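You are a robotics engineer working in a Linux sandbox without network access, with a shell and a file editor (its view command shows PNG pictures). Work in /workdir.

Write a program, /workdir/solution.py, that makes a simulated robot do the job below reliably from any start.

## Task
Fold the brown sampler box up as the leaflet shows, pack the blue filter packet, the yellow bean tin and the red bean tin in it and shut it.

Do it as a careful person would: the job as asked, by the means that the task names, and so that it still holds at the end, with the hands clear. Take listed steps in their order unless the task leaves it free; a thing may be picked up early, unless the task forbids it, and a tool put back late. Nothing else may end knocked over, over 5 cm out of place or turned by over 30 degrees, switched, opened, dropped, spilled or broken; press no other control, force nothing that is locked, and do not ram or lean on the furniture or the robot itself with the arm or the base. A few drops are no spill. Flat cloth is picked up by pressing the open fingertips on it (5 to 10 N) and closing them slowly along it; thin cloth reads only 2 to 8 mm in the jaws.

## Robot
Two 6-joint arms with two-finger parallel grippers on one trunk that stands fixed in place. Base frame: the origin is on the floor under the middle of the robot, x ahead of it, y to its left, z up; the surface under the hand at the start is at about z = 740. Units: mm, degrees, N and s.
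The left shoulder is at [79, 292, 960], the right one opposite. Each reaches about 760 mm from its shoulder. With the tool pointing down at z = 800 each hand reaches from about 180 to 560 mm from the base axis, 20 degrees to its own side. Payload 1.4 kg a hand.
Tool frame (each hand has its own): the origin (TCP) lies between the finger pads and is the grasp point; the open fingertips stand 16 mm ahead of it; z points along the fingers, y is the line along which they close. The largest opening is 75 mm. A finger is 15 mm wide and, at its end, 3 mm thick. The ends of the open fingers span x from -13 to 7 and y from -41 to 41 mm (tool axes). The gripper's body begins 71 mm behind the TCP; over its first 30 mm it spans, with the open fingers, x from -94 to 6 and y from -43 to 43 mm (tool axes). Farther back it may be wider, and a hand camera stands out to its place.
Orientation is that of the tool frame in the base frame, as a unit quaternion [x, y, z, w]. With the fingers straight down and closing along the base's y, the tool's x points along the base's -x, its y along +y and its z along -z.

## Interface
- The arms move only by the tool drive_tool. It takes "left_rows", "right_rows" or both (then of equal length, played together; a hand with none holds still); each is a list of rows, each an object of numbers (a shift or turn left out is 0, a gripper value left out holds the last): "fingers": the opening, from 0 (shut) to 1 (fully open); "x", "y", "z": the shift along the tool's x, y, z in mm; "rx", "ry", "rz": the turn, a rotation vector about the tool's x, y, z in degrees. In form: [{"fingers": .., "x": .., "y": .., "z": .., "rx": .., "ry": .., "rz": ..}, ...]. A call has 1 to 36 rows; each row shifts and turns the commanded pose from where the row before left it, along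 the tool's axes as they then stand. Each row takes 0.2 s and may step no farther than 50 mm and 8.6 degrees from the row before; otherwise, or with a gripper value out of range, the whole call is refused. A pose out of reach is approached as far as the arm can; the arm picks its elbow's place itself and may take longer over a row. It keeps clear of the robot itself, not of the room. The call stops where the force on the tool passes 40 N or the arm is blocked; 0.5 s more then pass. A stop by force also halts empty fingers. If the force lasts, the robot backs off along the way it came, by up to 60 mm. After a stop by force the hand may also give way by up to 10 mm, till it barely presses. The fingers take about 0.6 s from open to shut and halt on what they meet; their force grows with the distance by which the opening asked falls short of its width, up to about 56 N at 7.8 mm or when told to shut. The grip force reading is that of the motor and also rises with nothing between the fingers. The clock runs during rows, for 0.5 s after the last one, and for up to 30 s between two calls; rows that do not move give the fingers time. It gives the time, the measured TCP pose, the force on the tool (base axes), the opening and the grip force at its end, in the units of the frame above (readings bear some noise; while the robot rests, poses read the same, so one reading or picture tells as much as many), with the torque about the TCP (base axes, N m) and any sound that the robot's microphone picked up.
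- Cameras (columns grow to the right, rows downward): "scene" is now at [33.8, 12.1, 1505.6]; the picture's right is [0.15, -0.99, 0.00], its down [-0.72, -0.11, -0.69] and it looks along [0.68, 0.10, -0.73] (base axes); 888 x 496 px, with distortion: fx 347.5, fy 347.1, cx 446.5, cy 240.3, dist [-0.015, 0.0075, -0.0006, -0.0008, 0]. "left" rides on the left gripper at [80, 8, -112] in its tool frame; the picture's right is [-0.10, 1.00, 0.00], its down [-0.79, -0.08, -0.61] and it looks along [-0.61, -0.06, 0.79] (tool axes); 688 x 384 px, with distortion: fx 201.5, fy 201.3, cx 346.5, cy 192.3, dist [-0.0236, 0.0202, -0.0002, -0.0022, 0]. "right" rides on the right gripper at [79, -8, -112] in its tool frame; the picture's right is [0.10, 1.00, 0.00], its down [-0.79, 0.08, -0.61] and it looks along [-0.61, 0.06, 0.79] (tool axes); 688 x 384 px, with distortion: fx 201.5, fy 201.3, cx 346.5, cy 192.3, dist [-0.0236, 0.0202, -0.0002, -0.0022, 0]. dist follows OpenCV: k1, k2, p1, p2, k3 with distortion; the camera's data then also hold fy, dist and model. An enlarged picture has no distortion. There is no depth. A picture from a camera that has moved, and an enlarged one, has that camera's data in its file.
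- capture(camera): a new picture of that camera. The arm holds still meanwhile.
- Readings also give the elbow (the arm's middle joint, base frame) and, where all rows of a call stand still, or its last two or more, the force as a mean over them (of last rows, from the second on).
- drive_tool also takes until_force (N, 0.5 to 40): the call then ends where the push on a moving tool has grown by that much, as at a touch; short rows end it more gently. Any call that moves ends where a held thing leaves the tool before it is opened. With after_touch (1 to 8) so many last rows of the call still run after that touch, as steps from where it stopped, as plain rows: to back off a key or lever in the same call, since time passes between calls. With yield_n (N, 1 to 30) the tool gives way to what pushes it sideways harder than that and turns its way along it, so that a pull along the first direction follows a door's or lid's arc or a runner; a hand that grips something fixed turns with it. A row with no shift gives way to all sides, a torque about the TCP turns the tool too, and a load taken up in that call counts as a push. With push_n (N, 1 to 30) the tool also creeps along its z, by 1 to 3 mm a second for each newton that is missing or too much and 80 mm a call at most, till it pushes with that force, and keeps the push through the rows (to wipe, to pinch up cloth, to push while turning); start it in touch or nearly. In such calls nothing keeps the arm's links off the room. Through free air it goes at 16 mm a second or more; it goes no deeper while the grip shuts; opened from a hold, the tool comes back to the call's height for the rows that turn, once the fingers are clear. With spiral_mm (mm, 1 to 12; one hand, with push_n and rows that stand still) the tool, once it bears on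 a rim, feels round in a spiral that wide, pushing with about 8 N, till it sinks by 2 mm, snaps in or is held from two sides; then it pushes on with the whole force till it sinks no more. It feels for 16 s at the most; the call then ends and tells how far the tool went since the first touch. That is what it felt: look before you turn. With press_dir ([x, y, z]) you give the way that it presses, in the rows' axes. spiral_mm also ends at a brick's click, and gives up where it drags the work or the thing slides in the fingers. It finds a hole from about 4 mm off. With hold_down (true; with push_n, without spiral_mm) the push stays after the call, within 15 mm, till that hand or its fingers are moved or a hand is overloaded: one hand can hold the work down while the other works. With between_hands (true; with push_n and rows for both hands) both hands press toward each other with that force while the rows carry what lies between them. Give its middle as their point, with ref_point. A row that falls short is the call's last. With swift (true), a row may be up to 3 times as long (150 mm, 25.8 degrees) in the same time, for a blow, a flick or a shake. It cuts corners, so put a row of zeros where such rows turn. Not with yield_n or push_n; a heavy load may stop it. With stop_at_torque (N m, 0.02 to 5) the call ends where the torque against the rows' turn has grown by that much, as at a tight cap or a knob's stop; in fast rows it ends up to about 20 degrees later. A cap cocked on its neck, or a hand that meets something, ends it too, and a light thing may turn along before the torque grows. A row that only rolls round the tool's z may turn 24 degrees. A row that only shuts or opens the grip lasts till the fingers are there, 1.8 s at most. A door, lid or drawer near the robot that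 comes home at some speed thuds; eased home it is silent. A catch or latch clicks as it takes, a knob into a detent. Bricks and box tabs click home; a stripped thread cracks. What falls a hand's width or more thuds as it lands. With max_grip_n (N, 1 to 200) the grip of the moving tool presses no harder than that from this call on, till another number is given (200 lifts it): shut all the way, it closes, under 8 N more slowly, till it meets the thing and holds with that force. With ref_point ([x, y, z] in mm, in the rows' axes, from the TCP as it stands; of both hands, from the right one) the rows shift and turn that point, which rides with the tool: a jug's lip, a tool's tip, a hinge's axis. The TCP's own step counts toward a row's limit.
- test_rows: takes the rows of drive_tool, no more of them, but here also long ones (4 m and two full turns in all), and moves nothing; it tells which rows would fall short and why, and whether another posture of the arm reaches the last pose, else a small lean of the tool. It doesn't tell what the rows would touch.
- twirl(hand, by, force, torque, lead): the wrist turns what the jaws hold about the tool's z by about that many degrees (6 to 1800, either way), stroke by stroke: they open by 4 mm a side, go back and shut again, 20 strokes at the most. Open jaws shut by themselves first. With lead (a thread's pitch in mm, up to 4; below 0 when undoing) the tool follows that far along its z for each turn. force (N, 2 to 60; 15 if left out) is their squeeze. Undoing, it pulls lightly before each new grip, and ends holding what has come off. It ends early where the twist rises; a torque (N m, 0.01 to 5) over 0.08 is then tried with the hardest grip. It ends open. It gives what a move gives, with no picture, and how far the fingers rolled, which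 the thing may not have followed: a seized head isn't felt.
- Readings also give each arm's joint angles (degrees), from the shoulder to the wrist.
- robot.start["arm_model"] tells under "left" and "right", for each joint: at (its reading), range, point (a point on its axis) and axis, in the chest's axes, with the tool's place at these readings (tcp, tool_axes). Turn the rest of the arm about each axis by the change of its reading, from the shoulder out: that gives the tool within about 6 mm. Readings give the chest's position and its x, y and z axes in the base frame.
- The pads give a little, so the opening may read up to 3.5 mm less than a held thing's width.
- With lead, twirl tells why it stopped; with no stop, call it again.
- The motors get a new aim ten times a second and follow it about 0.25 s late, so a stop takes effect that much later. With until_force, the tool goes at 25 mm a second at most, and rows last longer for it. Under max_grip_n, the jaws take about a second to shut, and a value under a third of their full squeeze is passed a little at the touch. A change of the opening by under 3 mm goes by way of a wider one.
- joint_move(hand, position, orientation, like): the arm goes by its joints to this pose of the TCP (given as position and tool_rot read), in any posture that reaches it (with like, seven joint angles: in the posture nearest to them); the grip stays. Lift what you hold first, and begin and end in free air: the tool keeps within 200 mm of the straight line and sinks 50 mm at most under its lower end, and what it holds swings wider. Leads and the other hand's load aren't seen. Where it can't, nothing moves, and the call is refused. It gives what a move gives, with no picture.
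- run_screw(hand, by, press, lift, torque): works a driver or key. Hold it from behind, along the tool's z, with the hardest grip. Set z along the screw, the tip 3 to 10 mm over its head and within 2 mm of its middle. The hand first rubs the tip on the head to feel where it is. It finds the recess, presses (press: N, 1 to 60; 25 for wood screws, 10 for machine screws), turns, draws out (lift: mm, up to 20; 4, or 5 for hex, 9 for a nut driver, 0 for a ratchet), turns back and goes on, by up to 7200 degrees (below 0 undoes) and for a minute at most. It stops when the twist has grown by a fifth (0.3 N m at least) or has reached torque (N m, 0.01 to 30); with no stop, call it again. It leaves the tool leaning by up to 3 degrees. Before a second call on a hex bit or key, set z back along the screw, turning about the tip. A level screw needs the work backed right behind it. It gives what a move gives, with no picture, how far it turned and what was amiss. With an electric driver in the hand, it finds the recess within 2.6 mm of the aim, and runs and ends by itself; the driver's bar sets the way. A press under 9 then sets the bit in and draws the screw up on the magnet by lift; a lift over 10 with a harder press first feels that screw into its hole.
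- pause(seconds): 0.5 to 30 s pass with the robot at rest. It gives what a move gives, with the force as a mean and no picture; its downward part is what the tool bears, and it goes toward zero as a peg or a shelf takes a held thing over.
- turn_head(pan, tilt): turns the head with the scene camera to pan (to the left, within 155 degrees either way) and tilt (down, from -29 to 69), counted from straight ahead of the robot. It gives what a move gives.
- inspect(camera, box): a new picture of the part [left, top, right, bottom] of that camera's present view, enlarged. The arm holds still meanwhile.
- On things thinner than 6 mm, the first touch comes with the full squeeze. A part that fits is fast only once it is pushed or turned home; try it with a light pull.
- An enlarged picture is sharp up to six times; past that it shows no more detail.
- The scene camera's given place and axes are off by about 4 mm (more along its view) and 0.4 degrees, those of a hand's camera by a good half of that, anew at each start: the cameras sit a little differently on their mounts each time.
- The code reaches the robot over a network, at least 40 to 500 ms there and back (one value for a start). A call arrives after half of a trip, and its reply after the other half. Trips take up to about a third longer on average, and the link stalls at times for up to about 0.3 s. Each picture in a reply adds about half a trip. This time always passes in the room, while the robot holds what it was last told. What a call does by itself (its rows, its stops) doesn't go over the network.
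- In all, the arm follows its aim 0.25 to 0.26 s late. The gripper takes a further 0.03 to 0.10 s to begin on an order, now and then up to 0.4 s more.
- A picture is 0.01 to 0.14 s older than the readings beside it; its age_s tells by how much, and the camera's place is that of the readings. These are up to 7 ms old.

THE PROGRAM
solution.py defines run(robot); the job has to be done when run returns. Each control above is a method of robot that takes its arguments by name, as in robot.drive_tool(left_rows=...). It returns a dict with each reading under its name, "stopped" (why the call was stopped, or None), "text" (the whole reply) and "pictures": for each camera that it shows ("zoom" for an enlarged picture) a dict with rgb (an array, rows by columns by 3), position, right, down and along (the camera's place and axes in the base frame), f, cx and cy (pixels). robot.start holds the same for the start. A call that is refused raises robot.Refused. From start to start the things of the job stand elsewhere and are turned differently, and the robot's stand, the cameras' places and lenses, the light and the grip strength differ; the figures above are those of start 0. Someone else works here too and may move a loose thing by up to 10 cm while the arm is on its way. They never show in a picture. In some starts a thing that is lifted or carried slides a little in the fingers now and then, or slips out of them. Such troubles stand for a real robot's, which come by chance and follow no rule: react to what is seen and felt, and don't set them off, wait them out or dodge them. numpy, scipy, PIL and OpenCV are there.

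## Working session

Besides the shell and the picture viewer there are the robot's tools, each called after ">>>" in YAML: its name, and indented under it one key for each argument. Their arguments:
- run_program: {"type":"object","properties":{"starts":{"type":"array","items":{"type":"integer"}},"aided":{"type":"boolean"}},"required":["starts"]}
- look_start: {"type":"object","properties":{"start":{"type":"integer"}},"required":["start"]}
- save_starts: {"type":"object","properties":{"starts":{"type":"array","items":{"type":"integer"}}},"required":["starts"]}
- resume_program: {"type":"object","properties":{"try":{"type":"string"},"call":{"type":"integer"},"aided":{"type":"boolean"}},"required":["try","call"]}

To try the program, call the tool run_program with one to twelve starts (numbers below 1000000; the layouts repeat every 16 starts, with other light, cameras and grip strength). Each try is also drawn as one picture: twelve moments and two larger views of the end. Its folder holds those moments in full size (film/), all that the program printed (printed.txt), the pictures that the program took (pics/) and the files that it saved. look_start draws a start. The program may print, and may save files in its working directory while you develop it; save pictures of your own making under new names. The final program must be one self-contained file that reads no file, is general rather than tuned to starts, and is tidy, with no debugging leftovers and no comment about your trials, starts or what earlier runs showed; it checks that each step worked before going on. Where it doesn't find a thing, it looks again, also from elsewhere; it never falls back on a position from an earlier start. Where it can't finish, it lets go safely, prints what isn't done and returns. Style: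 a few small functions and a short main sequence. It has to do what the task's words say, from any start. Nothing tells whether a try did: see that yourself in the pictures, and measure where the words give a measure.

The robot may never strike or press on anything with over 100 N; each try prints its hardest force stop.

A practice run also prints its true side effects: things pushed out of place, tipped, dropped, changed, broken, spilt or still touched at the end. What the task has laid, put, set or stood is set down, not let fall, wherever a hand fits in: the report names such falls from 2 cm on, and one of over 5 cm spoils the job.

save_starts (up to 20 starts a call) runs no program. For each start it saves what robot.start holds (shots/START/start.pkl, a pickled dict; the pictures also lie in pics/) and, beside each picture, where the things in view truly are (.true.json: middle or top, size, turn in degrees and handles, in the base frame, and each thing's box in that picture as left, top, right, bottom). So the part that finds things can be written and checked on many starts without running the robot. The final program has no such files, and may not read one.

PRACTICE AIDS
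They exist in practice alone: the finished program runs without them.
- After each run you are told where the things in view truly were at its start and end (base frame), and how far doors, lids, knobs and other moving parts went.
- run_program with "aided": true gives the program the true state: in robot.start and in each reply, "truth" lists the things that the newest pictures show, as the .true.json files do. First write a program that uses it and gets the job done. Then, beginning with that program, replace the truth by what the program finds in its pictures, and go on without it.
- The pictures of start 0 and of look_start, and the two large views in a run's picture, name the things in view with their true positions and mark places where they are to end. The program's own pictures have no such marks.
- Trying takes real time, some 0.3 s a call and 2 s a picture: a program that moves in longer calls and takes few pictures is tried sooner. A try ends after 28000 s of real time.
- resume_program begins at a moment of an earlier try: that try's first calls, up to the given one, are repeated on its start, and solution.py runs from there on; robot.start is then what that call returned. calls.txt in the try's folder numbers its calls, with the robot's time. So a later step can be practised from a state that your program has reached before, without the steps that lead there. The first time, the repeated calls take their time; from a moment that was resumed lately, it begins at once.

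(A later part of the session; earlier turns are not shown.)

>>> run_program:
  starts: [140,141,142,143,144,146,148,152,153,154,155,167]

```text
start 140: the program ran to its end; ended at 1136 s after 701 calls; force stops 1, the hardest at 40 N; side effects: none; picture: runs/065_start140/film.png
truly, at the start (base frame, mm): brown sampler box middle [425.0, -200.0, 741.0], turned -176.0 degrees; blue filter packet middle [542.0, 58.0, 749.0], turned -2.0 degrees; brown sampler box inside top [426.0, -201.0, 743.0], turned -176.0 degrees; yellow bean tin middle [374.0, 129.0, 750.0], turned 44.0 degrees; red bean tin middle [466.0, 146.0, 750.0], turned 13.0 degrees; brown sampler box right front ear middle [305.0, -90.0, 741.0], turned to -0.0 degrees (shut 90.0, open 0.0); brown sampler box right side middle [313.0, -207.0, 741.0], turned to -0.0 degrees (shut 90.0, open 0.0); brown sampler box front wall middle [418.0, -82.0, 741.0], turned to -0.0 degrees (shut 90.0, open 0.0); brown sampler box wall top middle [416.0, -52.0, 741.0], turned to -0.0 degrees (shut 90.0, open 0.0); brown sampler box inner wall middle [414.0, -22.0, 741.0], turned to -0.0 degrees (shut 90.0, open 0.0); brown sampler box right back ear middle [320.0, -324.0, 741.0], turned to 0.0 degrees (shut 90.0, open 0.0); brown sampler box left front ear middle [531.0, -75.0, 741.0], turned to -0.0 degrees (shut 90.0, open 0.0); brown sampler box back wall middle [433.0, -318.0, 741.0], turned to -0.0 degrees (shut 90.0, open 0.0); brown sampler box left side middle [538.0, -192.0, 741.0], turned to 0.0 degrees (shut 90.0, open 0.0); brown sampler box left back ear middle [546.0, -310.0, 741.0], turned to 0.0 degrees (shut 90.0, open 0.0); brown sampler box right lid wing middle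 [338.0, -441.0, 741.0], turned to 0.0 degrees (shut 90.0, open 0.0)
truly, at the end (base frame, mm): brown sampler box middle [434.0, 21.0, 741.0], turned -177.0 degrees; blue filter packet middle [400.0, 51.0, 752.0], turned -89.0 degrees; brown sampler box inside top [434.0, 19.0, 743.0], turned -177.0 degrees; yellow bean tin middle [471.0, 51.0, 753.0], turned 2.0 degrees; red bean tin middle [433.0, -21.0, 753.0], turned -119.0 degrees
truly, parts that move: brown sampler box right front ear turns from 90 (shut) to 0 (open) degrees: -0 at the start, -72.9 to 148.8 on the way, 89.6 at the end; brown sampler box right side turns from 90 (shut) to 0 (open) degrees: -0 at the start, -0 to 159.2 on the way, 89.6 at the end; brown sampler box front wall turns from 90 (shut) to 0 (open) degrees: -0 at the start, -0.3 to 90.6 on the way, 89.5 at the end; brown sampler box wall top turns from 90 (shut) to 0 (open) degrees: -0 at the start, -0 to 90.5 on the way, 80.5 at the end; brown sampler box inner wall turns from 90 (shut) to 0 (open) degrees: -0 at the start, -0.6 to 109.3 on the way, 98.6 at the end; brown sampler box right back ear turns from 90 (shut) to 0 (open) degrees: 0 at the start, -72.8 to 143.5 on the way, 84.8 at the end; brown sampler box left front ear turns from 90 (shut) to 0 (open) degrees: -0 at the start, -51.1 to 144.9 on the way, 89.6 at the end; brown sampler box back wall turns from 90 (shut) to 0 (open) degrees: -0 at the start, -2 to 39.3 on the way, 39.3 at the end

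start 141: the program ran to its end; ended at 998 s after 612 calls; force stops 0; side effects: none; picture: runs/065_start141/film.png
truly, at the start (base frame, mm): brown sampler box middle [422.0, -241.0, 741.0], turned 164.0 degrees; blue filter packet middle [451.0, 220.0, 749.0], turned 8.0 degrees; brown sampler box inside top [422.0, -243.0, 743.0], turned 164.0 degrees; yellow bean tin middle [463.0, 128.0, 750.0], turned -31.0 degrees; red bean tin middle [625.0, 106.0, 750.0], turned 63.0 degrees; brown sampler box right side middle [313.0, -210.0, 741.0], turned to 0.0 degrees (shut 90.0, open 0.0); brown sampler box right front ear middle [346.0, -97.0, 741.0], turned to -0.0 degrees (shut 90.0, open 0.0); brown sampler box front wall middle [455.0, -128.0, 741.0], turned to -0.0 degrees (shut 90.0, open 0.0); brown sampler box wall top middle [463.0, -99.0, 741.0], turned to -0.0 degrees (shut 90.0, open 0.0); brown sampler box inner wall middle [471.0, -71.0, 741.0], turned to -0.0 degrees (shut 90.0, open 0.0); brown sampler box right back ear middle [281.0, -323.0, 741.0], turned to 0.0 degrees (shut 90.0, open 0.0); brown sampler box back wall middle [389.0, -355.0, 741.0], turned to -0.0 degrees (shut 90.0, open 0.0); brown sampler box left side middle [531.0, -273.0, 741.0], turned to 0.0 degrees (shut 90.0, open 0.0); brown sampler box left front ear middle [563.0, -160.0, 741.0], turned to -0.0 degrees (shut 90.0, open 0.0); brown sampler box left back ear middle [498.0, -386.0, 741.0], turned to 0.0 degrees (shut 90.0, open 0.0); brown sampler box right lid wing middle [258.0, -438.0, 741.0], turned to 0.0 degrees (shut 90.0, open 0.0)
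truly, at the end (base frame, mm): brown sampler box middle [383.0, 21.0, 741.0], turned -177.0 degrees; blue filter packet middle [350.0, 51.0, 752.0], turned 93.0 degrees; brown sampler box inside top [384.0, 19.0, 743.0], turned -177.0 degrees; yellow bean tin middle [421.0, 52.0, 753.0], turned 2.0 degrees; red bean tin middle [383.0, -19.0, 753.0], turned 21.0 degrees; brown sampler box wall top middle [378.0, 109.0, 795.0], turned to 81.4 degrees (shut 90.0, open 0.0)
truly, parts that move: brown sampler box right side turns from 90 (shut) to 0 (open) degrees: 0 at the start, 0 to 155.2 on the way, 89.6 at the end; brown sampler box right front ear turns from 90 (shut) to 0 (open) degrees: -0 at the start, -60 to 146.7 on the way, 89.6 at the end; brown sampler box front wall turns from 90 (shut) to 0 (open) degrees: -0 at the start, -0.3 to 90.7 on the way, 89.5 at the end; brown sampler box wall top turns from 90 (shut) to 0 (open) degrees: -0 at the start, -0 to 97.7 on the way, 81.4 at the end; brown sampler box inner wall turns from 90 (shut) to 0 (open) degrees: -0 at the start, -0 to 112.8 on the way, 97.7 at the end; brown sampler box right back ear turns from 90 (shut) to 0 (open) degrees: 0 at the start, -59.9 to 143.4 on the way, 85.3 at the end; brown sampler box back wall turns from 90 (shut) to 0 (open) degrees: -0 at the start, -1.8 to 39.6 on the way, 39.6 at the end; brown sampler box left side turns from 90 (shut) to 0 (open) degrees: 0 at the start, 0 to 157.4 on the way, 91.3 at the end

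start 142: the program ran to its end; ended at 1175 s after 635 calls; force stops 0; side effects: none; picture: runs/065_start142/film.png
truly, at the start (base frame, mm): brown sampler box middle [427.0, -142.0, 741.0], turned -171.0 degrees; blue filter packet middle [635.0, 81.0, 749.0], turned 16.0 degrees; brown sampler box inside top [428.0, -144.0, 743.0], turned -171.0 degrees; yellow bean tin middle [466.0, 166.0, 750.0], turned -119.0 degrees; red bean tin middle [603.0, 188.0, 750.0], turned -15.0 degrees; brown sampler box right side middle [316.0, -160.0, 741.0], turned to 0.0 degrees (shut 90.0, open 0.0); brown sampler box right back ear middle [334.0, -276.0, 741.0], turned to 0.0 degrees (shut 90.0, open 0.0); brown sampler box back wall middle [446.0, -259.0, 741.0], turned to -0.0 degrees (shut 90.0, open 0.0); brown sampler box right front ear middle [297.0, -44.0, 741.0], turned to -0.0 degrees (shut 90.0, open 0.0); brown sampler box front wall middle [409.0, -25.0, 741.0], turned to -0.0 degrees (shut 90.0, open 0.0); brown sampler box wall top middle [404.0, 4.0, 741.0], turned to -0.0 degrees (shut 90.0, open 0.0); brown sampler box left side middle [539.0, -124.0, 741.0], turned to 0.0 degrees (shut 90.0, open 0.0); brown sampler box inner wall middle [399.0, 34.0, 741.0], turned to -0.0 degrees (shut 90.0, open 0.0); brown sampler box left back ear middle [557.0, -240.0, 741.0], turned to 0.0 degrees (shut 90.0, open 0.0); brown sampler box left front ear middle [520.0, -8.0, 741.0], turned to -0.0 degrees (shut 90.0, open 0.0); brown sampler box right lid wing middle [363.0, -390.0, 741.0], turned to 0.0 degrees (shut 90.0, open 0.0)
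truly, at the end (base frame, mm): brown sampler box middle [391.0, 40.0, 741.0], turned -176.0 degrees; blue filter packet middle [358.0, 69.0, 752.0], turned 94.0 degrees; brown sampler box inside top [391.0, 38.0, 743.0], turned -176.0 degrees; yellow bean tin middle [427.0, 71.0, 753.0], turned -53.0 degrees; red bean tin middle [392.0, 5.0, 753.0], turned -41.0 degrees; brown sampler box wall top middle [385.0, 128.0, 795.0], turned to 80.2 degrees (shut 90.0, open 0.0); brown sampler box front wall middle [384.0, 132.0, 768.0], turned to 89.6 degrees (shut 90.0, open 0.0)
truly, parts that move: brown sampler box right side turns from 90 (shut) to 0 (open) degrees: 0 at the start, 0 to 147.5 on the way, 89.6 at the end; brown sampler box right back ear turns from 90 (shut) to 0 (open) degrees: 0 at the start, -30.9 to 143.5 on the way, 85.5 at the end; brown sampler box back wall turns from 90 (shut) to 0 (open) degrees: -0 at the start, -1.4 to 39.3 on the way, 39.3 at the end; brown sampler box right front ear turns from 90 (shut) to 0 (open) degrees: -0 at the start, -31 to 145.2 on the way, 89.6 at the end; brown sampler box front wall turns from 90 (shut) to 0 (open) degrees: -0 at the start, -0.3 to 90.7 on the way, 89.6 at the end; brown sampler box wall top turns from 90 (shut) to 0 (open) degrees: -0 at the start, -0 to 92.9 on the way, 80.2 at the end; brown sampler box left side turns from 90 (shut) to 0 (open) degrees: 0 at the start, 0 to 146.9 on the way, 89.7 at the end; brown sampler box inner wall turns from 90 (shut) to 0 (open) degrees: -0 at the start, -0 to 107 on the way, 98.9 at the end

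start 143: the program ran to its end; ended at 1102 s after 657 calls; force stops 1, the hardest at 40 N; side effects: none; picture: runs/065_start143/film.png
truly, at the start (base frame, mm): brown sampler box middle [455.0, -279.0, 741.0], turned 162.0 degrees; blue filter packet middle [589.0, 167.0, 749.0], turned -114.0 degrees; brown sampler box inside top [455.0, -280.0, 743.0], turned 162.0 degrees; yellow bean tin middle [455.0, 151.0, 750.0], turned -142.0 degrees; red bean tin middle [444.0, 31.0, 750.0], turned 98.0 degrees; brown sampler box right side middle [348.0, -244.0, 741.0], turned to -0.0 degrees (shut 90.0, open 0.0); brown sampler box right front ear middle [384.0, -132.0, 741.0], turned to -0.0 degrees (shut 90.0, open 0.0); brown sampler box right back ear middle [312.0, -356.0, 741.0], turned to 0.0 degrees (shut 90.0, open 0.0); brown sampler box front wall middle [492.0, -166.0, 741.0], turned to -0.0 degrees (shut 90.0, open 0.0); brown sampler box wall top middle [501.0, -137.0, 741.0], turned to -0.0 degrees (shut 90.0, open 0.0); brown sampler box inner wall middle [510.0, -109.0, 741.0], turned to -0.0 degrees (shut 90.0, open 0.0); brown sampler box back wall middle [419.0, -391.0, 741.0], turned to -0.0 degrees (shut 90.0, open 0.0); brown sampler box left side middle [563.0, -313.0, 741.0], turned to -0.0 degrees (shut 90.0, open 0.0); brown sampler box left front ear middle [599.0, -201.0, 741.0], turned to -0.0 degrees (shut 90.0, open 0.0); brown sampler box right lid wing middle [286.0, -471.0, 741.0], turned to 0.0 degrees (shut 90.0, open 0.0); brown sampler box left back ear middle [527.0, -425.0, 741.0], turned to 0.0 degrees (shut 90.0, open 0.0)
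truly, at the end (base frame, mm): brown sampler box middle [421.0, 11.0, 741.0], turned -178.0 degrees; blue filter packet middle [388.0, 41.0, 752.0], turned -88.0 degrees; brown sampler box inside top [421.0, 9.0, 743.0], turned -178.0 degrees; yellow bean tin middle [457.0, 41.0, 753.0], turned -95.0 degrees; red bean tin middle [421.0, -29.0, 753.0], turned 70.0 degrees
truly, parts that move: brown sampler box right side turns from 90 (shut) to 0 (open) degrees: -0 at the start, -0 to 145.6 on the way, 89.6 at the end; brown sampler box right front ear turns from 90 (shut) to 0 (open) degrees: -0 at the start, -26 to 144.7 on the way, 89.6 at the end; brown sampler box right back ear turns from 90 (shut) to 0 (open) degrees: 0 at the start, -26 to 143.3 on the way, 85.1 at the end; brown sampler box front wall turns from 90 (shut) to 0 (open) degrees: -0 at the start, -0.3 to 91.3 on the way, 89.5 at the end; brown sampler box wall top turns from 90 (shut) to 0 (open) degrees: -0 at the start, -0 to 97.2 on the way, 81 at the end; brown sampler box inner wall turns from 90 (shut) to 0 (open) degrees: -0 at the start, -0 to 111.7 on the way, 98.1 at the end; brown sampler box back wall turns from 90 (shut) to 0 (open) degrees: -0 at the start, -2.2 to 39.6 on the way, 39.6 at the end; brown sampler box left side turns from 90 (shut) to 0 (open) degrees: -0 at the start, -0 to 157.7 on the way, 91.3 at the end

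start 144: the program ran to its end; ended at 1017 s after 622 calls; force stops 0; side effects: none; picture: runs/065_start144/film.png
truly, at the start (base frame, mm): brown sampler box middle [498.0, -94.0, 741.0], turned 160.0 degrees; blue filter packet middle [612.0, 196.0, 749.0], turned -138.0 degrees; brown sampler box inside top [497.0, -96.0, 743.0], turned 160.0 degrees; yellow bean tin middle [403.0, 151.0, 750.0], turned 87.0 degrees; red bean tin middle [701.0, 77.0, 750.0], turned -99.0 degrees; brown sampler box right front ear middle [431.0, 55.0, 741.0], turned to -0.0 degrees (shut 90.0, open 0.0); brown sampler box right back ear middle [352.0, -167.0, 741.0], turned to 0.0 degrees (shut 90.0, open 0.0); brown sampler box inner wall middle [558.0, 73.0, 741.0], turned to -0.0 degrees (shut 90.0, open 0.0); brown sampler box right side middle [391.0, -56.0, 741.0], turned to 0.0 degrees (shut 90.0, open 0.0); brown sampler box wall top middle [548.0, 46.0, 741.0], turned to -0.0 degrees (shut 90.0, open 0.0); brown sampler box front wall middle [538.0, 17.0, 741.0], turned to -0.0 degrees (shut 90.0, open 0.0); brown sampler box right lid wing middle [322.0, -281.0, 741.0], turned to 0.0 degrees (shut 90.0, open 0.0); brown sampler box back wall middle [458.0, -205.0, 741.0], turned to -0.0 degrees (shut 90.0, open 0.0); brown sampler box lid middle [420.0, -312.0, 741.0], turned to 0.0 degrees (shut 90.0, open 0.0); brown sampler box left front ear middle [644.0, -21.0, 741.0], turned to -0.0 degrees (shut 90.0, open 0.0); brown sampler box left side middle [605.0, -132.0, 741.0], turned to 0.0 degrees (shut 90.0, open 0.0)
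truly, at the end (base frame, mm): brown sampler box middle [434.0, 12.0, 741.0], turned -177.0 degrees; blue filter packet middle [398.0, 39.0, 752.0], turned -88.0 degrees; brown sampler box inside top [434.0, 10.0, 743.0], turned -177.0 degrees; yellow bean tin middle [471.0, 41.0, 753.0], turned 164.0 degrees; red bean tin middle [433.0, -29.0, 753.0], turned 159.0 degrees
truly, parts that move: brown sampler box right front ear turns from 90 (shut) to 0 (open) degrees: -0 at the start, -67.8 to 149.2 on the way, 89.6 at the end; brown sampler box right back ear turns from 90 (shut) to 0 (open) degrees: 0 at the start, -67.8 to 143.8 on the way, 84.8 at the end; brown sampler box inner wall turns from 90 (shut) to 0 (open) degrees: -0 at the start, -0.1 to 110.1 on the way, 97.5 at the end; brown sampler box right side turns from 90 (shut) to 0 (open) degrees: 0 at the start, 0 to 157.6 on the way, 89.6 at the end; brown sampler box wall top turns from 90 (shut) to 0 (open) degrees: -0 at the start, -0 to 98.2 on the way, 81.6 at the end; brown sampler box front wall turns from 90 (shut) to 0 (open) degrees: -0 at the start, -0.2 to 91.1 on the way, 89.5 at the end; brown sampler box right lid wing turns from 90 (shut) to 0 (open) degrees: 0 at the start, 0 to 164.7 on the way, 89.9 at the end; brown sampler box back wall turns from 90 (shut) to 0 (open) degrees: -0 at the start, -2 to 39.3 on the way, 39.3 at the end

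start 146: the program ran to its end; ended at 1058 s after 618 calls; force stops 0; side effects: none; picture: runs/065_start146/film.png
truly, at the start (base frame, mm): brown sampler box middle [390.0, -216.0, 741.0], turned -175.0 degrees; blue filter packet middle [563.0, 48.0, 749.0], turned -23.0 degrees; brown sampler box inside top [390.0, -217.0, 743.0], turned -175.0 degrees; yellow bean tin middle [298.0, 60.0, 750.0], turned 102.0 degrees; red bean tin middle [442.0, 153.0, 750.0], turned -61.0 degrees; brown sampler box right side middle [277.0, -225.0, 741.0], turned to 0.0 degrees (shut 90.0, open 0.0); brown sampler box front wall middle [380.0, -98.0, 741.0], turned to -0.0 degrees (shut 90.0, open 0.0); brown sampler box right front ear middle [268.0, -108.0, 741.0], turned to -0.0 degrees (shut 90.0, open 0.0); brown sampler box wall top middle [378.0, -68.0, 741.0], turned to -0.0 degrees (shut 90.0, open 0.0); brown sampler box back wall middle [400.0, -334.0, 741.0], turned to -0.0 degrees (shut 90.0, open 0.0); brown sampler box right back ear middle [287.0, -342.0, 741.0], turned to 0.0 degrees (shut 90.0, open 0.0); brown sampler box inner wall middle [376.0, -39.0, 741.0], turned to -0.0 degrees (shut 90.0, open 0.0); brown sampler box left side middle [503.0, -207.0, 741.0], turned to 0.0 degrees (shut 90.0, open 0.0); brown sampler box left front ear middle [493.0, -89.0, 741.0], turned to -0.0 degrees (shut 90.0, open 0.0); brown sampler box left back ear middle [512.0, -324.0, 741.0], turned to 0.0 degrees (shut 90.0, open 0.0); brown sampler box lid middle [409.0, -446.0, 741.0], turned to 0.0 degrees (shut 90.0, open 0.0)
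truly, at the end (base frame, mm): brown sampler box middle [381.0, 22.0, 741.0], turned -176.0 degrees; blue filter packet middle [343.0, 51.0, 752.0], turned -86.0 degrees; brown sampler box inside top [381.0, 20.0, 743.0], turned -176.0 degrees; yellow bean tin middle [418.0, 55.0, 753.0], turned 166.0 degrees; red bean tin middle [384.0, -18.0, 753.0], turned -73.0 degrees
truly, parts that move: brown sampler box right side turns from 90 (shut) to 0 (open) degrees: 0 at the start, 0 to 153.5 on the way, 89.6 at the end; brown sampler box front wall turns from 90 (shut) to 0 (open) degrees: -0 at the start, -0.3 to 90.9 on the way, 89.5 at the end; brown sampler box right front ear turns from 90 (shut) to 0 (open) degrees: -0 at the start, -54.4 to 145.6 on the way, 89.6 at the end; brown sampler box wall top turns from 90 (shut) to 0 (open) degrees: -0 at the start, -0.1 to 96.4 on the way, 80.6 at the end; brown sampler box back wall turns from 90 (shut) to 0 (open) degrees: -0 at the start, -2.1 to 39.8 on the way, 39.4 at the end; brown sampler box right back ear turns from 90 (shut) to 0 (open) degrees: 0 at the start, -54.3 to 141.8 on the way, 84.8 at the end; brown sampler box inner wall turns from 90 (shut) to 0 (open) degrees: -0 at the start, -0 to 109.4 on the way, 98.5 at the end; brown sampler box left side turns from 90 (shut) to 0 (open) degrees: 0 at the start, 0 to 147.1 on the way, 89.6 at the end

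start 148: the program ran to its end; ended at 1113 s after 718 calls; force stops 3, the hardest at 51 N; side effects: none; picture: runs/065_start148/film.png
truly, at the start (base frame, mm): brown sampler box middle [453.0, -129.0, 741.0], turned -171.0 degrees; blue filter packet middle [604.0, 277.0, 749.0], turned 0.0 degrees; brown sampler box inside top [453.0, -131.0, 743.0], turned -171.0 degrees; yellow bean tin middle [498.0, 206.0, 750.0], turned 37.0 degrees; red bean tin middle [607.0, 127.0, 750.0], turned -106.0 degrees; brown sampler box right front ear middle [322.0, -31.0, 741.0], turned to -0.0 degrees (shut 90.0, open 0.0); brown sampler box right side middle [341.0, -147.0, 741.0], turned to 0.0 degrees (shut 90.0, open 0.0); brown sampler box front wall middle [434.0, -12.0, 741.0], turned to -0.0 degrees (shut 90.0, open 0.0); brown sampler box wall top middle [429.0, 17.0, 741.0], turned to -0.0 degrees (shut 90.0, open 0.0); brown sampler box inner wall middle [424.0, 46.0, 741.0], turned to -0.0 degrees (shut 90.0, open 0.0); brown sampler box right back ear middle [360.0, -263.0, 741.0], turned to 0.0 degrees (shut 90.0, open 0.0); brown sampler box left front ear middle [545.0, 5.0, 741.0], turned to -0.0 degrees (shut 90.0, open 0.0); brown sampler box back wall middle [472.0, -246.0, 741.0], turned to -0.0 degrees (shut 90.0, open 0.0); brown sampler box left side middle [564.0, -111.0, 741.0], turned to 0.0 degrees (shut 90.0, open 0.0); brown sampler box left back ear middle [583.0, -227.0, 741.0], turned to 0.0 degrees (shut 90.0, open 0.0); brown sampler box right lid wing middle [389.0, -377.0, 741.0], turned to 0.0 degrees (shut 90.0, open 0.0)
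truly, at the end (base frame, mm): brown sampler box middle [402.0, 35.0, 741.0], turned -178.0 degrees; blue filter packet middle [366.0, 65.0, 752.0], turned 92.0 degrees; brown sampler box inside top [402.0, 33.0, 743.0], turned -178.0 degrees; yellow bean tin middle [439.0, 66.0, 753.0], turned 113.0 degrees; red bean tin middle [399.0, -4.0, 753.0], turned 180.0 degrees; brown sampler box wall top middle [400.0, 123.0, 795.0], turned to 81.4 degrees (shut 90.0, open 0.0)
truly, parts that move: brown sampler box right front ear turns from 90 (shut) to 0 (open) degrees: -0 at the start, -71.5 to 148.6 on the way, 89.6 at the end; brown sampler box right side turns from 90 (shut) to 0 (open) degrees: 0 at the start, 0 to 158.7 on the way, 90 at the end; brown sampler box front wall turns from 90 (shut) to 0 (open) degrees: -0 at the start, -0.3 to 91.1 on the way, 89.5 at the end; brown sampler box wall top turns from 90 (shut) to 0 (open) degrees: -0 at the start, -0 to 98 on the way, 81.4 at the end; brown sampler box inner wall turns from 90 (shut) to 0 (open) degrees: -0 at the start, -0.1 to 112.7 on the way, 97.8 at the end; brown sampler box right back ear turns from 90 (shut) to 0 (open) degrees: 0 at the start, -71.4 to 144.4 on the way, 86.4 at the end; brown sampler box left front ear turns from 90 (shut) to 0 (open) degrees: -0 at the start, -67.5 to 148.7 on the way, 89.6 at the end; brown sampler box back wall turns from 90 (shut) to 0 (open) degrees: -0 at the start, -1.2 to 39.5 on the way, 39.5 at the end

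start 152: the program ran to its end; ended at 1182 s after 633 calls; force stops 0; side effects: none; picture: runs/065_start152/film.png
truly, at the start (base frame, mm): brown sampler box middle [452.0, -92.0, 741.0], turned 142.0 degrees; blue filter packet middle [680.0, 117.0, 749.0], turned 70.0 degrees; brown sampler box inside top [451.0, -94.0, 743.0], turned 142.0 degrees; yellow bean tin middle [563.0, 219.0, 750.0], turned -133.0 degrees; red bean tin middle [432.0, 173.0, 750.0], turned 125.0 degrees; brown sampler box right front ear middle [434.0, 70.0, 741.0], turned to -0.0 degrees (shut 90.0, open 0.0); brown sampler box right side middle [362.0, -23.0, 741.0], turned to 0.0 degrees (shut 90.0, open 0.0); brown sampler box right back ear middle [291.0, -117.0, 741.0], turned to 0.0 degrees (shut 90.0, open 0.0); brown sampler box right lid wing middle [227.0, -216.0, 741.0], turned to 0.0 degrees (shut 90.0, open 0.0); brown sampler box back wall middle [380.0, -186.0, 741.0], turned to -0.0 degrees (shut 90.0, open 0.0); brown sampler box front wall middle [524.0, 1.0, 741.0], turned to -0.0 degrees (shut 90.0, open 0.0); brown sampler box wall top middle [542.0, 25.0, 741.0], turned to -0.0 degrees (shut 90.0, open 0.0); brown sampler box lid middle [311.0, -276.0, 741.0], turned to -0.0 degrees (shut 90.0, open 0.0); brown sampler box inner wall middle [560.0, 48.0, 741.0], turned to -0.0 degrees (shut 90.0, open 0.0); brown sampler box left back ear middle [470.0, -255.0, 741.0], turned to 0.0 degrees (shut 90.0, open 0.0); brown sampler box lid flap middle [245.0, -361.0, 741.0], turned to -0.0 degrees (shut 90.0, open 0.0)
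truly, at the end (base frame, mm): brown sampler box middle [427.0, 29.0, 741.0], turned -179.0 degrees; blue filter packet middle [391.0, 59.0, 752.0], turned 91.0 degrees; brown sampler box inside top [427.0, 28.0, 743.0], turned -179.0 degrees; yellow bean tin middle [464.0, 58.0, 753.0], turned -118.0 degrees; red bean tin middle [425.0, -9.0, 753.0], turned 111.0 degrees
truly, parts that move: brown sampler box right front ear turns from 90 (shut) to 0 (open) degrees: -0 at the start, -70.8 to 144.1 on the way, 89.6 at the end; brown sampler box right side turns from 90 (shut) to 0 (open) degrees: 0 at the start, 0 to 158.5 on the way, 89.7 at the end; brown sampler box right back ear turns from 90 (shut) to 0 (open) degrees: 0 at the start, -70.8 to 145.1 on the way, 86.6 at the end; brown sampler box right lid wing turns from 90 (shut) to 0 (open) degrees: 0 at the start, 0 to 164.9 on the way, 90.1 at the end; brown sampler box back wall turns from 90 (shut) to 0 (open) degrees: -0 at the start, -2 to 90.5 on the way, 87.8 at the end; brown sampler box front wall turns from 90 (shut) to 0 (open) degrees: -0 at the start, -0.4 to 90.9 on the way, 89.5 at the end; brown sampler box wall top turns from 90 (shut) to 0 (open) degrees: -0 at the start, -0.1 to 96.7 on the way, 81.6 at the end; brown sampler box lid turns from 90 (shut) to 0 (open) degrees: -0 at the start, -1.5 to 94.4 on the way, 94.4 at the end

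start 153: the program ran to its end; ended at 1049 s after 652 calls; force stops 0; side effects: none; picture: runs/065_start153/film.png
truly, at the start (base frame, mm): brown sampler box middle [370.0, -31.0, 741.0], turned 152.0 degrees; blue filter packet middle [227.0, 332.0, 749.0], turned -118.0 degrees; brown sampler box inside top [369.0, -33.0, 743.0], turned 152.0 degrees; yellow bean tin middle [529.0, 209.0, 750.0], turned -116.0 degrees; red bean tin middle [225.0, 161.0, 750.0], turned 45.0 degrees; brown sampler box right front ear middle [326.0, 126.0, 741.0], turned to -0.0 degrees (shut 90.0, open 0.0); brown sampler box right side middle [270.0, 23.0, 741.0], turned to 0.0 degrees (shut 90.0, open 0.0); brown sampler box right back ear middle [215.0, -81.0, 741.0], turned to 0.0 degrees (shut 90.0, open 0.0); brown sampler box inner wall middle [454.0, 125.0, 741.0], turned to -0.0 degrees (shut 90.0, open 0.0); brown sampler box wall top middle [440.0, 99.0, 741.0], turned to -0.0 degrees (shut 90.0, open 0.0); brown sampler box front wall middle [426.0, 73.0, 741.0], turned to -0.0 degrees (shut 90.0, open 0.0); brown sampler box back wall middle [314.0, -135.0, 741.0], turned to -0.0 degrees (shut 90.0, open 0.0); brown sampler box left side middle [470.0, -85.0, 741.0], turned to 0.0 degrees (shut 90.0, open 0.0); brown sampler box right lid wing middle [168.0, -189.0, 741.0], turned to 0.0 degrees (shut 90.0, open 0.0); brown sampler box lid middle [260.0, -235.0, 741.0], turned to 0.0 degrees (shut 90.0, open 0.0); brown sampler box left back ear middle [414.0, -188.0, 741.0], turned to 0.0 degrees (shut 90.0, open 0.0)
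truly, at the end (base frame, mm): brown sampler box middle [383.0, 24.0, 741.0], turned 177.0 degrees; blue filter packet middle [348.0, 56.0, 752.0], turned -93.0 degrees; brown sampler box inside top [383.0, 23.0, 743.0], turned 177.0 degrees; yellow bean tin middle [423.0, 54.0, 753.0], turned -103.0 degrees; red bean tin middle [378.0, -17.0, 753.0], turned 12.0 degrees
truly, parts that move: brown sampler box right front ear turns from 90 (shut) to 0 (open) degrees: -0 at the start, -70.3 to 148.9 on the way, 89.6 at the end; brown sampler box right side turns from 90 (shut) to 0 (open) degrees: 0 at the start, 0 to 158.4 on the way, 89.6 at the end; brown sampler box right back ear turns from 90 (shut) to 0 (open) degrees: 0 at the start, -70.3 to 145.8 on the way, 85.1 at the end; brown sampler box inner wall turns from 90 (shut) to 0 (open) degrees: -0 at the start, -0 to 111.8 on the way, 99.2 at the end; brown sampler box wall top turns from 90 (shut) to 0 (open) degrees: -0 at the start, -0.1 to 96.7 on the way, 79.9 at the end; brown sampler box front wall turns from 90 (shut) to 0 (open) degrees: -0 at the start, -0.2 to 91.1 on the way, 89.6 at the end; brown sampler box back wall turns from 90 (shut) to 0 (open) degrees: -0 at the start, -0.6 to 39.6 on the way, 39.2 at the end; brown sampler box left side turns from 90 (shut) to 0 (open) degrees: 0 at the start, 0 to 150.8 on the way, 89.9 at the end

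start 154: the program ran to its end; ended at 725 s after 432 calls; force stops 0; side effects: none; picture: runs/065_start154/film.png
truly, at the start (base frame, mm): brown sampler box middle [314.0, -264.0, 741.0], turned 156.0 degrees; blue filter packet middle [545.0, 106.0, 749.0], turned -144.0 degrees; brown sampler box inside top [313.0, -265.0, 743.0], turned 156.0 degrees; yellow bean tin middle [235.0, 114.0, 750.0], turned 67.0 degrees; red bean tin middle [478.0, -42.0, 750.0], turned 164.0 degrees; brown sampler box right side middle [210.0, -217.0, 741.0], turned to 0.0 degrees (shut 90.0, open 0.0); brown sampler box front wall middle [362.0, -156.0, 741.0], turned to -0.0 degrees (shut 90.0, open 0.0); brown sampler box left side middle [417.0, -310.0, 741.0], turned to -0.0 degrees (shut 90.0, open 0.0); brown sampler box inner wall middle [386.0, -101.0, 741.0], turned to -0.0 degrees (shut 90.0, open 0.0); brown sampler box back wall middle [265.0, -371.0, 741.0], turned to -0.0 degrees (shut 90.0, open 0.0); brown sampler box right front ear middle [259.0, -110.0, 741.0], turned to -0.0 degrees (shut 90.0, open 0.0); brown sampler box wall top middle [374.0, -128.0, 741.0], turned to -0.0 degrees (shut 90.0, open 0.0); brown sampler box right back ear middle [162.0, -325.0, 741.0], turned to 0.0 degrees (shut 90.0, open 0.0); brown sampler box left front ear middle [465.0, -203.0, 741.0], turned to -0.0 degrees (shut 90.0, open 0.0); brown sampler box left back ear middle [369.0, -417.0, 741.0], turned to 0.0 degrees (shut 90.0, open 0.0); brown sampler box lid middle [219.0, -475.0, 741.0], turned to 0.0 degrees (shut 90.0, open 0.0)
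truly, at the end (base frame, mm): brown sampler box middle [363.0, -82.0, 741.0], turned -180.0 degrees; blue filter packet middle [418.0, 268.0, 749.0], turned -143.0 degrees; brown sampler box inside top [363.0, -84.0, 743.0], turned -180.0 degrees; yellow bean tin middle [328.0, 268.0, 750.0], turned 68.0 degrees; red bean tin middle [505.0, 265.0, 750.0], turned 179.0 degrees; brown sampler box lid flap middle [364.0, -421.0, 742.0], turned to 0.1 degrees (shut 90.0, open 0.0); brown sampler box right lid wing middle [261.0, -317.0, 742.0], turned to 0.3 degrees (shut 90.0, open 0.0); brown sampler box lid middle [363.0, -313.0, 742.0], turned to -0.3 degrees (shut 90.0, open 0.0); brown sampler box right back ear middle [260.0, -194.0, 769.0], turned to -37.1 degrees (shut 90.0, open 0.0); brown sampler box left lid wing middle [466.0, -316.0, 742.0], turned to 0.5 degrees (shut 90.0, open 0.0); leaflet middle [597.0, -519.0, 873.0], turned -102.0 degrees; brown sampler box back wall middle [363.0, -200.0, 742.0], turned to 0.3 degrees (shut 90.0, open 0.0); brown sampler box left back ear middle [458.0, -198.0, 768.0], turned to -14.6 degrees (shut 90.0, open 0.0)
truly, parts that move: brown sampler box right side turns from 90 (shut) to 0 (open) degrees: 0 at the start, 0 to 157.6 on the way, 91.6 at the end; brown sampler box front wall turns from 90 (shut) to 0 (open) degrees: -0 at the start, -0.2 to 90.6 on the way, 52.2 at the end; brown sampler box left side turns from 90 (shut) to 0 (open) degrees: -0 at the start, -0 to 147.6 on the way, 88.3 at the end; brown sampler box inner wall turns from 90 (shut) to 0 (open) degrees: -0 at the start, -0 to 125.5 on the way, 70.9 at the end; brown sampler box back wall turns from 90 (shut) to 0 (open) degrees: -0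 at the start, -0.5 to 0.7 on the way, 0.3 at the end; brown sampler box right front ear turns from 90 (shut) to 0 (open) degrees: -0 at the start, -67.7 to 146 on the way, 88.5 at the end; brown sampler box wall top turns from 90 (shut) to 0 (open) degrees: -0 at the start, -0.1 to 59.9 on the way, 33.4 at the end; brown sampler box right back ear turns from 90 (shut) to 0 (open) degrees: 0 at the start, -67.7 to 0.1 on the way, -37.1 at the end
Not done: locking the front wall, and all that comes after it

start 155: the program ran to its end; ended at 1010 s after 588 calls; force stops 0; side effects: none; picture: runs/065_start155/film.png
truly, at the start (base frame, mm): brown sampler box middle [508.0, 17.0, 741.0], turned 168.0 degrees; blue filter packet middle [741.0, 184.0, 749.0], turned 130.0 degrees; brown sampler box inside top [508.0, 16.0, 743.0], turned 168.0 degrees; yellow bean tin middle [483.0, 330.0, 750.0], turned -110.0 degrees; red bean tin middle [691.0, 287.0, 750.0], turned -110.0 degrees; brown sampler box right back ear middle [373.0, -75.0, 741.0], turned to 0.0 degrees (shut 90.0, open 0.0); brown sampler box right front ear middle [421.0, 156.0, 741.0], turned to -0.0 degrees (shut 90.0, open 0.0); brown sampler box right side middle [397.0, 41.0, 741.0], turned to 0.0 degrees (shut 90.0, open 0.0); brown sampler box inner wall middle [544.0, 191.0, 741.0], turned to -0.0 degrees (shut 90.0, open 0.0); brown sampler box right lid wing middle [359.0, -191.0, 741.0], turned to 0.0 degrees (shut 90.0, open 0.0); brown sampler box wall top middle [538.0, 162.0, 741.0], turned to -0.0 degrees (shut 90.0, open 0.0); brown sampler box front wall middle [532.0, 133.0, 741.0], turned to -0.0 degrees (shut 90.0, open 0.0); brown sampler box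 back wall middle [484.0, -98.0, 741.0], turned to -0.0 degrees (shut 90.0, open 0.0); brown sampler box lid middle [461.0, -209.0, 741.0], turned to 0.0 degrees (shut 90.0, open 0.0); brown sampler box left front ear middle [643.0, 109.0, 741.0], turned to -0.0 degrees (shut 90.0, open 0.0); brown sampler box left back ear middle [594.0, -121.0, 741.0], turned to 0.0 degrees (shut 90.0, open 0.0)
truly, at the end (base frame, mm): brown sampler box middle [430.0, 33.0, 741.0], turned -180.0 degrees; blue filter packet middle [395.0, 63.0, 752.0], turned 89.0 degrees; brown sampler box inside top [430.0, 31.0, 743.0], turned -180.0 degrees; yellow bean tin middle [469.0, 61.0, 753.0], turned -66.0 degrees; red bean tin middle [428.0, -7.0, 753.0], turned -111.0 degrees
truly, parts that move: brown sampler box right back ear turns from 90 (shut) to 0 (open) degrees: 0 at the start, -72 to 143.9 on the way, 86.3 at the end; brown sampler box right front ear turns from 90 (shut) to 0 (open) degrees: -0 at the start, -72.1 to 147.9 on the way, 89.6 at the end; brown sampler box right side turns from 90 (shut) to 0 (open) degrees: 0 at the start, 0 to 158.9 on the way, 90 at the end; brown sampler box inner wall turns from 90 (shut) to 0 (open) degrees: -0 at the start, -0.4 to 111.5 on the way, 97.6 at the end; brown sampler box right lid wing turns from 90 (shut) to 0 (open) degrees: 0 at the start, 0 to 169.5 on the way, 90.1 at the end; brown sampler box wall top turns from 90 (shut) to 0 (open) degrees: -0 at the start, -0 to 97.5 on the way, 81.6 at the end; brown sampler box front wall turns from 90 (shut) to 0 (open) degrees: -0 at the start, -0.2 to 91.1 on the way, 89.5 at the end; brown sampler box back wall turns from 90 (shut) to 0 (open) degrees: -0 at the start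, -2 to 39.4 on the way, 39.4 at the end

start 167: the program ran to its end; ended at 651 s after 352 calls; force stops 1, the hardest at 40 N; side effects: none; picture: runs/065_start167/film.png
truly, at the start (base frame, mm): brown sampler box middle [452.0, -240.0, 741.0], turned 163.0 degrees; blue filter packet middle [577.0, 77.0, 749.0], turned -61.0 degrees; brown sampler box inside top [452.0, -241.0, 743.0], turned 163.0 degrees; yellow bean tin middle [370.0, 163.0, 750.0], turned 146.0 degrees; red bean tin middle [362.0, 38.0, 750.0], turned 66.0 degrees; brown sampler box right side middle [344.0, -207.0, 741.0], turned to 0.0 degrees (shut 90.0, open 0.0); brown sampler box right back ear middle [311.0, -320.0, 741.0], turned to 0.0 degrees (shut 90.0, open 0.0); brown sampler box right front ear middle [378.0, -95.0, 741.0], turned to -0.0 degrees (shut 90.0, open 0.0); brown sampler box back wall middle [419.0, -353.0, 741.0], turned to -0.0 degrees (shut 90.0, open 0.0); brown sampler box front wall middle [486.0, -126.0, 741.0], turned to -0.0 degrees (shut 90.0, open 0.0); brown sampler box wall top middle [495.0, -98.0, 741.0], turned to -0.0 degrees (shut 90.0, open 0.0); brown sampler box left side middle [561.0, -272.0, 741.0], turned to 0.0 degrees (shut 90.0, open 0.0); brown sampler box inner wall middle [503.0, -70.0, 741.0], turned to -0.0 degrees (shut 90.0, open 0.0); brown sampler box right lid wing middle [287.0, -435.0, 741.0], turned to 0.0 degrees (shut 90.0, open 0.0); brown sampler box left back ear middle [527.0, -385.0, 741.0], turned to 0.0 degrees (shut 90.0, open 0.0); brown sampler box lid middle [386.0, -461.0, 741.0], turned to 0.0 degrees (shut 90.0, open 0.0)
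truly, at the end (base frame, mm): brown sampler box middle [377.0, -93.0, 741.0], turned -180.0 degrees; blue filter packet middle [502.0, 255.0, 749.0], turned -61.0 degrees; brown sampler box inside top [377.0, -94.0, 743.0], turned -180.0 degrees; yellow bean tin middle [317.0, 253.0, 750.0], turned 146.0 degrees; red bean tin middle [408.0, 254.0, 750.0], turned 67.0 degrees; brown sampler box lid flap middle [380.0, -432.0, 742.0], turned to 0.0 degrees (shut 90.0, open 0.0); brown sampler box right lid wing middle [276.0, -328.0, 742.0], turned to 0.3 degrees (shut 90.0, open 0.0); brown sampler box lid middle [379.0, -324.0, 742.0], turned to -0.1 degrees (shut 90.0, open 0.0); brown sampler box right back ear middle [276.0, -205.0, 769.0], turned to -36.5 degrees (shut 90.0, open 0.0); brown sampler box left lid wing middle [482.0, -327.0, 742.0], turned to 0.6 degrees (shut 90.0, open 0.0); brown sampler box back wall middle [378.0, -211.0, 742.0], turned to 0.1 degrees (shut 90.0, open 0.0); brown sampler box left back ear middle [485.0, -204.0, 765.0], turned to -35.5 degrees (shut 90.0, open 0.0)
truly, parts that move: brown sampler box right side turns from 90 (shut) to 0 (open) degrees: 0 at the start, 0 to 157.2 on the way, 92.8 at the end; brown sampler box right back ear turns from 90 (shut) to 0 (open) degrees: 0 at the start, -66.4 to 0.1 on the way, -36.5 at the end; brown sampler box right front ear turns from 90 (shut) to 0 (open) degrees: -0 at the start, -66.4 to -0 on the way, -36.5 at the end; brown sampler box back wall turns from 90 (shut) to 0 (open) degrees: -0 at the start, -0.2 to 0.7 on the way, 0.1 at the end; brown sampler box front wall turns from 90 (shut) to 0 (open) degrees: -0 at the start, -0.4 to 0.4 on the way, -0 at the end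; brown sampler box wall top turns from 90 (shut) to 0 (open) degrees: -0 at the start, -0 to 20.4 on the way, 5 at the end; brown sampler box left side turns from 90 (shut) to 0 (open) degrees: 0 at the start, 0 to 157 on the way, 82.3 at the end; brown sampler box inner wall turns from 90 (shut) to 0 (open) degrees: -0 at the start, -0.2 to 39.6 on the way, 14.4 at the end
Not done: folding the far front ear, and all that comes after it
```

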